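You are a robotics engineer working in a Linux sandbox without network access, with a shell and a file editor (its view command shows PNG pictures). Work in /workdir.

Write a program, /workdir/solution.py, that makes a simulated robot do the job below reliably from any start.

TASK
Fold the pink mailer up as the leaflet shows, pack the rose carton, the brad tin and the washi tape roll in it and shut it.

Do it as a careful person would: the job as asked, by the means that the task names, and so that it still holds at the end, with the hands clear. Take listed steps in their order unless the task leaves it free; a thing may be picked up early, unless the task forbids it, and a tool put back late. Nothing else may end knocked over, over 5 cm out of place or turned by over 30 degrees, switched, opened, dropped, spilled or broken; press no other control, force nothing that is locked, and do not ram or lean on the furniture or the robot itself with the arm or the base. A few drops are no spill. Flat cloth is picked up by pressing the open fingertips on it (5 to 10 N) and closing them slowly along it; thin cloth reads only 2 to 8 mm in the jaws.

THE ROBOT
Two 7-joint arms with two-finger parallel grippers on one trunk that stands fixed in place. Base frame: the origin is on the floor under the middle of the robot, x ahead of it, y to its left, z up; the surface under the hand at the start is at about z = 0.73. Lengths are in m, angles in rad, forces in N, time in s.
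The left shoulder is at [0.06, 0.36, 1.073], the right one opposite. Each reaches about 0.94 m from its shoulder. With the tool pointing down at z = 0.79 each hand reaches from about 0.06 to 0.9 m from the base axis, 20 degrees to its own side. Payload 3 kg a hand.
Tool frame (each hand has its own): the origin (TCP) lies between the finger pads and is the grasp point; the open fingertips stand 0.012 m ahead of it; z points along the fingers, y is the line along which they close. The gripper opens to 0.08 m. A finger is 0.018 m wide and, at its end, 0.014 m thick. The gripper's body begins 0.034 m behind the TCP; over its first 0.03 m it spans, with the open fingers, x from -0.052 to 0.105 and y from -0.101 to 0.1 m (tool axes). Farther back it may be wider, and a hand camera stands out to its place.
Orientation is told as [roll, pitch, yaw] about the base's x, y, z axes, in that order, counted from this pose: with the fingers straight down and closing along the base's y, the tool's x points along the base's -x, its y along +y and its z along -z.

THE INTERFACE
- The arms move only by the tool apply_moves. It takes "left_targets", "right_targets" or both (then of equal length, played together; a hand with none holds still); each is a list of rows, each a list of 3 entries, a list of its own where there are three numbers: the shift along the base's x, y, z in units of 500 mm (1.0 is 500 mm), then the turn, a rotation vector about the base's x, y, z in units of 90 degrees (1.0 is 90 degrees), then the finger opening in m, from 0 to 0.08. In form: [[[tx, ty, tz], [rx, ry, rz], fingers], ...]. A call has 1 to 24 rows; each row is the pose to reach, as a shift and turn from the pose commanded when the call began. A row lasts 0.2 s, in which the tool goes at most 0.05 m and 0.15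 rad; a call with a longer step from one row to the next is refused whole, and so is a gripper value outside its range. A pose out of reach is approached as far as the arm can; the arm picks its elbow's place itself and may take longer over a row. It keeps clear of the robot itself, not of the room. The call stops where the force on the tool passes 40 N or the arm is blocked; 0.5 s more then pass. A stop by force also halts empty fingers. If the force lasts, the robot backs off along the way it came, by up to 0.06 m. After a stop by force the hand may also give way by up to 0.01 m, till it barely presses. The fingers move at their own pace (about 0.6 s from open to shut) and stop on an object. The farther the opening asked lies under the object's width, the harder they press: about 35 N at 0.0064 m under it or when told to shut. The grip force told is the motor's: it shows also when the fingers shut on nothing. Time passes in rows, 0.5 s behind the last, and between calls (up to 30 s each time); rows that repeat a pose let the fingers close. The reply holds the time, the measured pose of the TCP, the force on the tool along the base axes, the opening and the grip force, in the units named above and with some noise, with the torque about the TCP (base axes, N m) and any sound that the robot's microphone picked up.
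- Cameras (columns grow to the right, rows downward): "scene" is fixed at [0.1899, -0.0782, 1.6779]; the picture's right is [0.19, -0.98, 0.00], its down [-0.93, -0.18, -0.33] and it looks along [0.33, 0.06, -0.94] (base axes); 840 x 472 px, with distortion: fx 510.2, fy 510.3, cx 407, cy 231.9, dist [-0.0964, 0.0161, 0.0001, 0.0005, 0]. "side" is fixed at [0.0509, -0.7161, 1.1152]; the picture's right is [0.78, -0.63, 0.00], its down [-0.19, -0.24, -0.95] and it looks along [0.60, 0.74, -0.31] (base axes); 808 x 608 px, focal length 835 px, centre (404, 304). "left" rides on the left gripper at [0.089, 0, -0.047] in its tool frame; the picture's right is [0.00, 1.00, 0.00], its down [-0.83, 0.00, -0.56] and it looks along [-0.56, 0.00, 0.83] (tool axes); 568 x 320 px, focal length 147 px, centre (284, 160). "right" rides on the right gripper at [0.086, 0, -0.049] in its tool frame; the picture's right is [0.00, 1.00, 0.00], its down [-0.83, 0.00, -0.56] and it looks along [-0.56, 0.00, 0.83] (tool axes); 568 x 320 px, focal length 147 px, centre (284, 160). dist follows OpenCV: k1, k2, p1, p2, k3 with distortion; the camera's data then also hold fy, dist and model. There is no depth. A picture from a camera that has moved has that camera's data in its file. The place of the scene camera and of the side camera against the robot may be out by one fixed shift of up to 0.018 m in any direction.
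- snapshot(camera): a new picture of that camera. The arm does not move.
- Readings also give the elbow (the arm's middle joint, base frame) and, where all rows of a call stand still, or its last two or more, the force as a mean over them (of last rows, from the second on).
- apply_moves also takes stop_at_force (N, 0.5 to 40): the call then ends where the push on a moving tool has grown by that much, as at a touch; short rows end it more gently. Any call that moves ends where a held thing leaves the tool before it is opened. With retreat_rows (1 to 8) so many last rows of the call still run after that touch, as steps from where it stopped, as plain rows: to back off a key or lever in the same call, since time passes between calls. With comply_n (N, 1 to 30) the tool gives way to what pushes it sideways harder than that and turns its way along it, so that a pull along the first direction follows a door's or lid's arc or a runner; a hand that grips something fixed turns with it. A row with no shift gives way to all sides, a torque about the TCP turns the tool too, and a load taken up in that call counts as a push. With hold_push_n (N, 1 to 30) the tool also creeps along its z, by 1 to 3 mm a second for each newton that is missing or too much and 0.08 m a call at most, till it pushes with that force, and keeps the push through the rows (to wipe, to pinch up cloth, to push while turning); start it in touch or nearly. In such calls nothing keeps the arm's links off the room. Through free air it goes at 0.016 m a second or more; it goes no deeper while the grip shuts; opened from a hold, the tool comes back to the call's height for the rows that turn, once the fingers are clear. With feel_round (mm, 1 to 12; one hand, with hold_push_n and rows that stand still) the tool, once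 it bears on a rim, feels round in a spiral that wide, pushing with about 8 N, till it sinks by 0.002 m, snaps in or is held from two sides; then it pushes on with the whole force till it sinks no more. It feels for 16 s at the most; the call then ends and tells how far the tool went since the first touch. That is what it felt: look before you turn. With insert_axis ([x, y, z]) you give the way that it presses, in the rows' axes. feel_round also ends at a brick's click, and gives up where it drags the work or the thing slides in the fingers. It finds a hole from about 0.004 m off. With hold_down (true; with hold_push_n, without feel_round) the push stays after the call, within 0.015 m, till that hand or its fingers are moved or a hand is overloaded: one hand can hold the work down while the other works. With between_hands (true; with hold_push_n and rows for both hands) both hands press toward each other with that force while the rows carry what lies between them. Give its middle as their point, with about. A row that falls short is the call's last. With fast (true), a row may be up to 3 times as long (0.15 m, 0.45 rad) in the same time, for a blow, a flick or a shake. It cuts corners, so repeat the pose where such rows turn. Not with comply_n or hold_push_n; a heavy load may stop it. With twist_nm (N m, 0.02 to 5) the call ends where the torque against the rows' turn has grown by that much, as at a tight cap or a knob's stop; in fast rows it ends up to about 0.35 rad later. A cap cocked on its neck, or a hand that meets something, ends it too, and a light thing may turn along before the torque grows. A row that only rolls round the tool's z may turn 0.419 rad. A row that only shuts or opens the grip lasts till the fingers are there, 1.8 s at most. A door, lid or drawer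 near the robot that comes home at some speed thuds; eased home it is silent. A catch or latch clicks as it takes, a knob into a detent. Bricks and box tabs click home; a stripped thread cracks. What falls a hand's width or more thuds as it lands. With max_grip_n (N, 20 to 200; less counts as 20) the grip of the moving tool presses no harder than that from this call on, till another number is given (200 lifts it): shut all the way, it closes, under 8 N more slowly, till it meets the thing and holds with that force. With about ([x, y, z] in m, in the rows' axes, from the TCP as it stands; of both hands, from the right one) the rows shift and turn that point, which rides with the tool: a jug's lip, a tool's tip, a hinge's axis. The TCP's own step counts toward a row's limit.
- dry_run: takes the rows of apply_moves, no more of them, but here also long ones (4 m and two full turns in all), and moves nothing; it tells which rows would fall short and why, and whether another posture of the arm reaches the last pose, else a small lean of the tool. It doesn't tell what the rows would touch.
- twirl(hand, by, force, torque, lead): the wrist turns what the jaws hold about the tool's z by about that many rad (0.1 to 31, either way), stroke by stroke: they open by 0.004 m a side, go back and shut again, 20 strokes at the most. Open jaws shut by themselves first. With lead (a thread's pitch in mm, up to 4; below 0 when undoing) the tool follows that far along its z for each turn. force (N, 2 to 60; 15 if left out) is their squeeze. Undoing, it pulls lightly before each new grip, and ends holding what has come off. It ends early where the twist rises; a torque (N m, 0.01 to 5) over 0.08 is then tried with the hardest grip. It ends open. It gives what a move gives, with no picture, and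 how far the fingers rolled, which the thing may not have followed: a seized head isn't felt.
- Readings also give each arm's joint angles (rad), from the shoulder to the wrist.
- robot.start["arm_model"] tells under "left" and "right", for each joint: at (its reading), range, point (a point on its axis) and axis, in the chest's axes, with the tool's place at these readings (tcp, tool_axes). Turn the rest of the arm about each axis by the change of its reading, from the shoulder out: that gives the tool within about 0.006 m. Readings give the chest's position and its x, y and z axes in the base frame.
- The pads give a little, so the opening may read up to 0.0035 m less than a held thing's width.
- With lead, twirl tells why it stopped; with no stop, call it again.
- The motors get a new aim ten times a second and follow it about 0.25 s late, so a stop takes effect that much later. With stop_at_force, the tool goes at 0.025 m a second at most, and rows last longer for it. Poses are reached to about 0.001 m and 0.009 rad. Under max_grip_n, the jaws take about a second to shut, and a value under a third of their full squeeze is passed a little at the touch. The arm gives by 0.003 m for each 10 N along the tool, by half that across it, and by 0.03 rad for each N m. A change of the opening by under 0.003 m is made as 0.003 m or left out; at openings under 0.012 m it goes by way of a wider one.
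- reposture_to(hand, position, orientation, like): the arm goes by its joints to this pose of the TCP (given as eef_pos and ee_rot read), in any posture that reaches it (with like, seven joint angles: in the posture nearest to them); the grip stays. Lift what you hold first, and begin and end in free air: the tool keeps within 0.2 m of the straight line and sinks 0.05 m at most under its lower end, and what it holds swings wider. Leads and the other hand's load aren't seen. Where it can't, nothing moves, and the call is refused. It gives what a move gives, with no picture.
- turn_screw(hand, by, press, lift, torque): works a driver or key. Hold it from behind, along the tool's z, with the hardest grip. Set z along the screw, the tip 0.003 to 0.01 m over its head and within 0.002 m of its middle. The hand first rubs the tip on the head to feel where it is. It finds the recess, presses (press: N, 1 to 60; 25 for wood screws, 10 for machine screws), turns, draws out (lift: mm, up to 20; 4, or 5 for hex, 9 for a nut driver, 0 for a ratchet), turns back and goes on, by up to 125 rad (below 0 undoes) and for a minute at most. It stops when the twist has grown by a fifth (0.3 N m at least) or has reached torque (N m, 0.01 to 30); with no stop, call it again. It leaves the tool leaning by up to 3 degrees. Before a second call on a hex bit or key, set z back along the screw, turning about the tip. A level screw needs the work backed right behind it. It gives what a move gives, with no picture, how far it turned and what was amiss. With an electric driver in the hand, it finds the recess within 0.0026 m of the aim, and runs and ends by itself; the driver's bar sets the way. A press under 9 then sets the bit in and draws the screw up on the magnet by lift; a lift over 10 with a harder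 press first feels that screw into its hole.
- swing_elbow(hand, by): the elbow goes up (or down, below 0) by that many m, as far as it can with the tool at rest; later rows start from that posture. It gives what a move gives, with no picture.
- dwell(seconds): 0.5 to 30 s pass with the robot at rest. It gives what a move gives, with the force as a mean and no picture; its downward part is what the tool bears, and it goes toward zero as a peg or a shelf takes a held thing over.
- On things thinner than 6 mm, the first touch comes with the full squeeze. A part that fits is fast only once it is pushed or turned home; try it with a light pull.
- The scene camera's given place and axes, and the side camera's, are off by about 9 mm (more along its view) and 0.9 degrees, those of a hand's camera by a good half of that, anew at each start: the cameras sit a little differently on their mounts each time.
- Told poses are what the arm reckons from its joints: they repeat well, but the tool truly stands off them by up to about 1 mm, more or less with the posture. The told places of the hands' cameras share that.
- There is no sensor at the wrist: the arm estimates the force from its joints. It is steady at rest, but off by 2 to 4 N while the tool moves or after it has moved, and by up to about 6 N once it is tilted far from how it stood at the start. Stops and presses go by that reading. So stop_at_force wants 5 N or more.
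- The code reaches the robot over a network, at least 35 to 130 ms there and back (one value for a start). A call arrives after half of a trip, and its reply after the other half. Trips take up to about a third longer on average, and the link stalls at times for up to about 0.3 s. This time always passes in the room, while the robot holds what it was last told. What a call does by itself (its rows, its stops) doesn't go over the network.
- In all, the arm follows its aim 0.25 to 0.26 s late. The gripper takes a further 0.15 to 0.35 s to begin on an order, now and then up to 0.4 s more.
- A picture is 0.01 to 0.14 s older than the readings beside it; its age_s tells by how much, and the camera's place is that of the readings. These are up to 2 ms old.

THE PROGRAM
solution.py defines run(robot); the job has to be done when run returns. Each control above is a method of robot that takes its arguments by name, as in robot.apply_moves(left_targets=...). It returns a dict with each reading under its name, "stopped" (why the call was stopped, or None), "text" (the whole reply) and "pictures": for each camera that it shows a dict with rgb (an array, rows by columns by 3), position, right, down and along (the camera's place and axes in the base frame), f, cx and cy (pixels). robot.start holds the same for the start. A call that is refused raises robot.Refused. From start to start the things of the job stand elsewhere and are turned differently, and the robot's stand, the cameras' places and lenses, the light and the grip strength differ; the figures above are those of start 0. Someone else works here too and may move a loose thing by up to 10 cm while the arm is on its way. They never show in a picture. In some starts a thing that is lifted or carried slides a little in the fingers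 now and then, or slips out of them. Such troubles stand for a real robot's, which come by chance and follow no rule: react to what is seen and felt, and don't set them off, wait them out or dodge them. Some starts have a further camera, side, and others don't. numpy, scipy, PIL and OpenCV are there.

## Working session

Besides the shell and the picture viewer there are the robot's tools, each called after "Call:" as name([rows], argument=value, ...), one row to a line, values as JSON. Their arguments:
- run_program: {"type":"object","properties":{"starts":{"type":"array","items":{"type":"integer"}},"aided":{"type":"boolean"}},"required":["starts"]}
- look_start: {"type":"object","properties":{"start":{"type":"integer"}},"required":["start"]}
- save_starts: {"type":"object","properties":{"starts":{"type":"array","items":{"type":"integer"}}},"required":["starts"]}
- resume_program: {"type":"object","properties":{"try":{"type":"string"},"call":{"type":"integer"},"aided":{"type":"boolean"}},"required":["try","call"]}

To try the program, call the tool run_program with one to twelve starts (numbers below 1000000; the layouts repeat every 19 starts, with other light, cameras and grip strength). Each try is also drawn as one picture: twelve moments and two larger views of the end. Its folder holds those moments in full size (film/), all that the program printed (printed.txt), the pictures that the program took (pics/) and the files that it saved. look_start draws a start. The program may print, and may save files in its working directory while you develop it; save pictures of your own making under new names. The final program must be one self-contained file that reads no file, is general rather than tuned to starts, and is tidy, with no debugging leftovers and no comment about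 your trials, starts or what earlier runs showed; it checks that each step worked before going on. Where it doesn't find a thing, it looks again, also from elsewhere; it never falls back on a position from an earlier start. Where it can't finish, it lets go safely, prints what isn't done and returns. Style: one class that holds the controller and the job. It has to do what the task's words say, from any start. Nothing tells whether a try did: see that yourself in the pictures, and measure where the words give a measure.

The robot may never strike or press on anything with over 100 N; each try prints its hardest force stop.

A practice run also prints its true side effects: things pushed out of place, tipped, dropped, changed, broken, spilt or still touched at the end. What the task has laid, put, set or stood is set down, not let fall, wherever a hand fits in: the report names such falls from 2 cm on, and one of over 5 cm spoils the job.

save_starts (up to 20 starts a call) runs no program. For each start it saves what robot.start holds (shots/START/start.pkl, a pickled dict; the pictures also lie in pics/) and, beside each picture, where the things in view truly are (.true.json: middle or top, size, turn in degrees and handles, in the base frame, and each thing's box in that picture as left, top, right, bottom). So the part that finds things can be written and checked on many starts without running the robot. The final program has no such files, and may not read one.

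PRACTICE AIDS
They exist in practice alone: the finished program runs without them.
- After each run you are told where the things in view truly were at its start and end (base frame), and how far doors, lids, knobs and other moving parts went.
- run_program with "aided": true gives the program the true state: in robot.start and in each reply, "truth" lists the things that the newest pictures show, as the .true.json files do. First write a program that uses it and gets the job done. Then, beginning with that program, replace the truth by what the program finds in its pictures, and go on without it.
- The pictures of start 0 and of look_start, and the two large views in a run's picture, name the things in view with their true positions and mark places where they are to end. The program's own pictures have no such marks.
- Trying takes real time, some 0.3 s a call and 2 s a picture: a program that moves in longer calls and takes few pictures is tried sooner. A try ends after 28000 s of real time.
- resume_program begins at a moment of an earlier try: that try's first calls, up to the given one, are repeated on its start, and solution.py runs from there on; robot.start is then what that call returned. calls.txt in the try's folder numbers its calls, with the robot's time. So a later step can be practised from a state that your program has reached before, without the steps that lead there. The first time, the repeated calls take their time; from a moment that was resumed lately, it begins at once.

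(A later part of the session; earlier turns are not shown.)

```bash
cd /workdir; ls; wc -l src/*
```

```text
dev
pics
runs
shots
solution.py
src
src_v1
src_v2
src_v3
start0
v
  158 src/1_geometry.py
  178 src/2_control.py
  344 src/3_vision.py
   59 src/4_things.py
  388 src/5_fold.py
  237 src/6_shut.py
   76 src/7_run.py
 1440 total
```

```bash
cd /workdir; cat src/1_geometry.py src/2_control.py
```

```text
"""Fold the pink mailer as its leaflet shows, pack three things in it and shut it.

Lengths are in mm and angles in degrees. The world frame is the robot's base frame with z = 0 on the table.
The box frame has its origin under the middle of the mailer's floor, X to its right and Y toward its lid.
A pose is a tuple of the TCP's place, the tool's axes and the opening of the jaws.
"""
import re
from contextlib import suppress

import cv2
import numpy as np
from scipy.spatial.transform import Rotation

TABLE_HEIGHT = 0.73
ATTEMPTS = 6
CELL = 1.5
HANDS = ('left', 'right')
SIDES = {-1: 'left', 1: 'right'}
DOWN = np.diag([-1., 1., -1.])
FLIP_X, FLIP_Y = np.diag([-1., 1., 1.]), np.diag([1., -1., 1.])
interp = np.interp


def vec(*values):
    return np.array(values, float)


def sin(degrees):
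    return np.sin(np.radians(degrees))


def cos(degrees):
    return np.cos(np.radians(degrees))


def about(axis, degrees):
    cross = np.array([[0, -axis[2], axis[1]], [axis[2], 0, -axis[0]], [-axis[1], axis[0], 0]])
    return np.eye(3) + sin(degrees) * cross + (1 - cos(degrees)) * cross @ cross


def rx(degrees):
    return about((1, 0, 0), degrees)


def ry(degrees):
    return about((0, 1, 0), degrees)


def rz(degrees):
    return about((0, 0, 1), degrees)


def turn_between(start, end):
    """The rotation vector, in rad, from one orientation to another."""
    return Rotation.from_matrix(end @ start.T).as_rotvec()


def wrap(degrees, period=360):
    return (degrees + period / 2) % period - period / 2


def sweep(start, end, step):
    """Evenly spaced values after start, up to end."""
    return list(np.linspace(start, end, int(abs(end - start) / step) + 2)[1:])


def touching(point, axes, spot, opening):
    """The pose that puts a spot of the hand, given in the tool frame, on a point."""
    return vec(*point) - axes @ vec(*spot), axes, opening


def shifted(pose, x=0., y=0., z=0.):
    return pose[0] + vec(x, y, z), pose[1], pose[2]


def drawn_back(pose, distance):
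    return pose[0] - distance * pose[1][:, 2], pose[1], pose[2]


def settling(pose, depth):
    """Poses that come down to a surface ever more slowly, and end so far under it."""
    return [shifted(pose, z=height) for height in [40, 22, 12, 7, 4] + sweep(4, -depth, .8)]


def jaws(pose, *openings):
    """The same pose with each of these openings."""
    return [(pose[0], pose[1], opening) for opening in openings]


def cut_pattern():
    """Each panel of the flat blank: its parent, a point on its crease, the way it extends, and its outline."""
    def flip(outline, x, y=1):
        return [(a * x, b * y) for a, b in outline]

    ear = [(80, 54), (126.3, 54.5), (126.3, 86), (102, 101.8), (80, 101.8)]
    wing = [(72, 108), (85, 112), (97, 120), (107, 132), (115, 150), (115, 181.5), (72, 198)]
    tuck = [(68, 204), (68, 232), (62, 244), (50, 250)]
    inner = [(143, 48), (194, 46), (194, 8), (197, 8)]
    panels = {
        'floor': (None, None, None, [(-83.2, -51.5), (83.2, -51.5), (83.2, 51.5), (-83.2, 51.5)]),
        'front': ('floor', (0, -51.5), (0, -1), [(-80, -51.5), (-80, -104), (80, -104), (80, -51.5)]),
        'back': ('floor', (0, 51.5), (0, 1), [(-80, 51.5), (-80, 104.4), (80, 104.4), (80, 51.5)]),
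        'lid': ('back', (0, 104.4), (0, 1), [(-72, 104.4), (-72, 204), (72, 204), (72, 104.4)]),
        'tuck': ('lid', (0, 204), (0, 1), tuck + flip(tuck, -1)[::-1]),
    }
    for side, name in SIDES.items():
        for part, parent, crease, outline in (
                ('front ear', 'front', 80, flip(ear, 1, -1)),
                ('back ear', 'back', 80, ear),
                ('wing', 'lid', 72, wing),
                ('outer', 'floor', 83.2, [(83.2, -52), (136.2, -52), (136.2, 52), (83.2, 52)]),
                ('top', f'{name} outer', 136.2, [(136.2, -50), (143, -49), (143, 49), (136.2, 50)]),
                ('inner', f'{name} top', 143, inner + flip(inner, 1, -1)[::-1])):
            panels[f'{name} {part}'] = (parent, (side * crease, 0), (side, 0), flip(outline, side))
    return panels


PANELS = cut_pattern()
CARD, BOARD = 3., 6.
SIDE_CHAIN = (53, 6.8, 51)
LID_CHAIN = (53, 99.6, 46)
THINGS = {'rose carton': (54, 40, 21), 'brad tin': (44, 44, 20), 'washi tape roll': (44, 44, 20)}
# Where each thing comes down in the box, where it is slid to, and the offset and tilt of the grip on it.
STOWING = {
    'rose carton': {'over': (-21, 14), 'goal': (-23, 20), 'grip': (-8, 8)},
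    'brad tin': {'over': (22, 16), 'goal': (23, 26), 'grip': (-3, 8)},
    'washi tape roll': {'over': (4, -23), 'goal': (5, -14), 'grip': (-5, 0)},
}


def panel_frames(folds):
    """For each panel, the rotation and shift that take it from the flat blank to these fold angles."""
    frames = {'floor': (np.eye(3), np.zeros(3))}
    for name, (parent, crease, way, _) in PANELS.items():
        if parent:
            turn, pivot = about((way[1], -way[0], 0), folds.get(name, 0)), vec(*crease, CARD / 2)
            axes, shift = frames[parent]
            frames[name] = (axes @ turn, shift + axes @ (pivot - turn @ pivot))
    return frames


def on_panel(name, folds, point):
    axes, shift = panel_frames(folds)[name]
    return axes @ vec(*point) + shift


def chain_end(lengths, angles, tilt=90, below=0., squeeze=0.):
    """Where a fingertip bears on the end of a chain of panels, as (outward, up) from the chain's first crease.

    The finger leans by tilt; its tip lies so far below the card's end and presses into it by squeeze."""
    point, heading = vec(0, CARD / 2), 0
    for length, angle in zip(lengths, angles):
        heading += angle
        point = point + length * vec(cos(heading), sin(heading))
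    along, finger = vec(cos(heading), sin(heading)), max(heading, 90 - tilt)
    return point + CARD / 2 * vec(along[1], -along[0]) - below * vec(cos(finger), sin(finger)) - squeeze * along


class MailerPacker:
    """Drives both arms, keeps track of the mailer in the cameras, and does the job step by step."""

    def __init__(self, robot):
        self.robot = robot
        self.reading = robot.start
        self.arms = robot.start['arm_model']
        self.chest = vec(*robot.start['chest position'])
        self.aim = {hand: self.measured(hand) for hand in HANDS}
        self.mounts = {camera: np.zeros(6) for camera in HANDS + ('scene',)}
        self.box = None
        self.folds = {name: 0. for name in PANELS if name != 'floor'}
        self.holder = None
        self.grip_box = None
        self.grip_angle = None
        self.pressing = None
        self.clicked = False
        self.laden = False
        self.curled = set()
        self.locked = set()
        self.lid_home = False
        self.obstacles = None
        self.board = None
        self.things = {}
        self.pattern, self.rim = self.sample_pattern()

    # ------------------------------------------------------------------ arm control

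    def measured(self, hand):
        place = (vec(*self.reading[f'{hand}_eef_pos']) - vec(0, 0, TABLE_HEIGHT)) * 1000
        axes = Rotation.from_euler('xyz', self.reading[f'{hand}_ee_rot']).as_matrix() @ DOWN
        return place, axes, self.reading[f'{hand}_opening'] * 1000

    def force(self, hand):
        return vec(*self.reading[f'{hand}_ft_force'])

    def relax(self, *hands):
        """Note that these hands are now told to stay where they are."""
        for hand in hands:
            self.aim[hand] = self.measured(hand)[:2] + self.aim[hand][2:]

    def world(self, pose, side=1, box=None):
        """A pose in the box frame, mirrored for the box's left side, in the world frame."""
        x, y, yaw = self.box if box is None else box
        place, axes, opening = pose
        if side < 0:
            place, axes = FLIP_X @ place, FLIP_X @ axes @ FLIP_Y
        return vec(x, y, 0) + rz(yaw) @ place, rz(yaw) @ axes, opening

    def plan_rows(self, paths, step, turn_step):
        """Cut the hands' paths into rows that are short enough."""
        rows, last = [], {hand: self.aim[hand] for hand in paths}
        for poses in zip(*paths.values()):
            goal = dict(zip(paths, poses))
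            turns = {hand: turn_between(last[hand][1], goal[hand][1]) for hand in paths}
            count = max(int(max(np.linalg.norm(goal[hand][0] - last[hand][0]) / step,
                                np.degrees(np.linalg.norm(turns[hand])) / turn_step)) + 1 for hand in paths)
            for share in np.arange(1, count + 1) / count:
                rows.append({hand: (last[hand][0] + share * (goal[hand][0] - last[hand][0]),
                                    Rotation.from_rotvec(share * turns[hand]).as_matrix() @ last[hand][1],
                                    goal[hand][2]) for hand in paths})
            last = goal
        return rows

    def move(self, paths, step=45, turn_step=8, leeway=16, **options):
        """Take one or both hands through lists of world poses. Raises where an arm is stopped or falls short."""
        rows, resumed = self.plan_rows(paths, step, turn_step), 0
        while rows:
            batch = rows[:-(-len(rows) // -(-len(rows) // 24))]
            targets = {f'{hand}_targets': [
                [((row[hand][0] - self.aim[hand][0]) / 500).tolist(),
                 (turn_between(self.aim[hand][1], row[hand][1]) / (np.pi / 2)).tolist(),
                 float(np.clip(row[hand][2], 0, 80)) / 1000] for row in batch] for hand in batch[0]}
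            self.reading = self.robot.apply_moves(**targets, **options)
            self.aim.update(batch[-1])
            self.clicked |= 'click' in self.reading['text']
            stopped = self.reading['stopped']
            if not stopped:
                rows = rows[len(batch):]
                if any(np.linalg.norm(self.measured(hand)[0] - self.aim[hand][0]) > leeway for hand in batch[0]):
                    raise RuntimeError('an arm fell short of its aim')
                continue
            wanted = dict(self.aim)
            self.relax(*HANDS)
            resumed += 1
            if 'left the tool' not in stopped or self.laden or resumed > 8:
                raise RuntimeError(stopped)
            # Card that slides out from between the pads ends a call, and takes the push off both hands.
            row = re.search(r'row (\d+)', stopped)
            rest = rows[int(row.group(1)) - 1 if row else len(batch) - 1:]
            hands = [hand for hand in HANDS if hand != self.pressing]
            rows = self.plan_rows({hand: [r.get(hand, wanted[hand]) for r in rest] for hand in hands}, step, turn_step)

    def go(self, hand, poses, side=1, **options):
        """Take one hand through poses in the box frame."""
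        self.move({hand: [self.world(pose, side) for pose in poses]}, **options)

    def lift(self, hand, height, **options):
        self.move({hand: [shifted(self.aim[hand], z=height)]}, **options)

    def creep(self, hand, step, wanted, count):
        """Repeat a small step till the hand reads this force against it. Tells whether it does."""
        against = -step / np.linalg.norm(step)
        for _ in range(count):
            if self.force(hand) @ against < wanted:
                self.move({hand: [shifted(self.aim[hand], *step)]})
        return self.force(hand) @ against >= wanted

    def lower(self, hand, pose):
        """Go down gently to a world pose, and tell how far above it something stopped the hand."""
        with suppress(RuntimeError):
            self.move({hand: [pose]}, step=5, stop_at_force=8)
        return self.aim[hand][0][2] - pose[0][2]

    def press_down(self, hand, wanted, reach, step=1.):
        return self.creep(hand, vec(0, 0, -step), wanted, int(reach / step))

    def arm_at(self, hand, joints):
        """The TCP, the tool's axes, and a point and the axis of each joint, at these joint angles."""
        model = self.arms[hand]
        turn, shift, points, axes = np.eye(3), self.chest.copy(), [], []
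        for point, axis, angle in zip(np.array(model['point']), np.array(model['axis']), joints - model['at']):
            axis = axis / np.linalg.norm(axis)
            points.append(turn @ point + shift)
            axes.append(turn @ axis)
            joint = about(axis, np.degrees(angle))
            shift, turn = shift + turn @ (point - joint @ point), turn @ joint
        tool = Rotation.from_matrix(np.transpose(model['tool_axes'])).as_matrix()
        return turn @ model['tcp'] + shift, turn @ tool, np.array(points), np.array(axes)

    def elbow_swing(self, hand, joints):
        """How far the elbow is swung outward from above the line from shoulder to wrist."""
        points = self.arm_at(hand, joints)[2]
        line = (points[5] - points[0]) / np.linalg.norm(points[5] - points[0])
        up = vec(0, 0, 1) - line * line[2]
        out = np.cross(up, line) * (1 if hand == 'left' else -1)
        return np.degrees(np.arctan2((points[3] - points[0]) @ out, (points[3] - points[0]) @ up))

    def joints_for(self, hand, place, axes, swing):
        """Joint angles for a TCP pose in the base frame, with the elbow swung out, found from a plain posture."""
        joints = vec(.1, .4, 0, 2.2, 0, .6, 0)
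        first_place, first_axes = self.arm_at(hand, joints)[:2]
        first_swing, turn = self.elbow_swing(hand, joints), turn_between(first_axes, axes)
        for share in np.arange(1, 9) / 8:
            goal_place = first_place + share * (place - first_place)
            goal_axes = Rotation.from_rotvec(share * turn).as_matrix() @ first_axes
            goal_swing = first_swing + min(1, 2 * share) * (swing - first_swing)
            for _ in range(25):
                tcp, tool, points, hinges = self.arm_at(hand, joints)
                now = self.elbow_swing(hand, joints)
                error = np.r_[goal_place - tcp, .3 * turn_between(tool, goal_axes), .003 * (goal_swing - now)]
                if np.linalg.norm(error) < (3e-4 if share == 1 else 5e-3):
                    break
                slope = [30 * (self.elbow_swing(hand, joints + 1e-4 * unit) - now) for unit in np.eye(7)[:4]]
                jacobian = np.vstack([np.cross(hinges, tcp - points).T, .3 * hinges.T, slope + [0, 0, 0]])
                change = jacobian.T @ np.linalg.solve(jacobian @ jacobian.T + 1e-4 * np.eye(7), error)
                joints = joints + change * min(1, .3 / np.abs(change).max())
        middle = np.mean(self.arms[hand]['range'][6])
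        joints[6] = middle + wrap(joints[6] - middle, 2 * np.pi)
        return joints

    def swing_to(self, hand, pose, swing=45):
        """Go through free air to a world pose, with the elbow out so that the forearms keep apart."""
        place = pose[0] / 1000 + vec(0, 0, TABLE_HEIGHT)
        try:
            self.reading = self.robot.reposture_to(
                hand=hand, position=place.tolist(),
                orientation=Rotation.from_matrix(pose[1] @ DOWN).as_euler('xyz').tolist(),
                like=self.joints_for(hand, place, pose[1], swing).tolist())
        except self.robot.Refused:
            self.move({hand: [pose]}, step=30)
            return
        self.relax(hand)
        if self.reading['stopped']:
            self.relax(*HANDS)
            raise RuntimeError(self.reading['stopped'])
        self.move({hand: [pose]})
```

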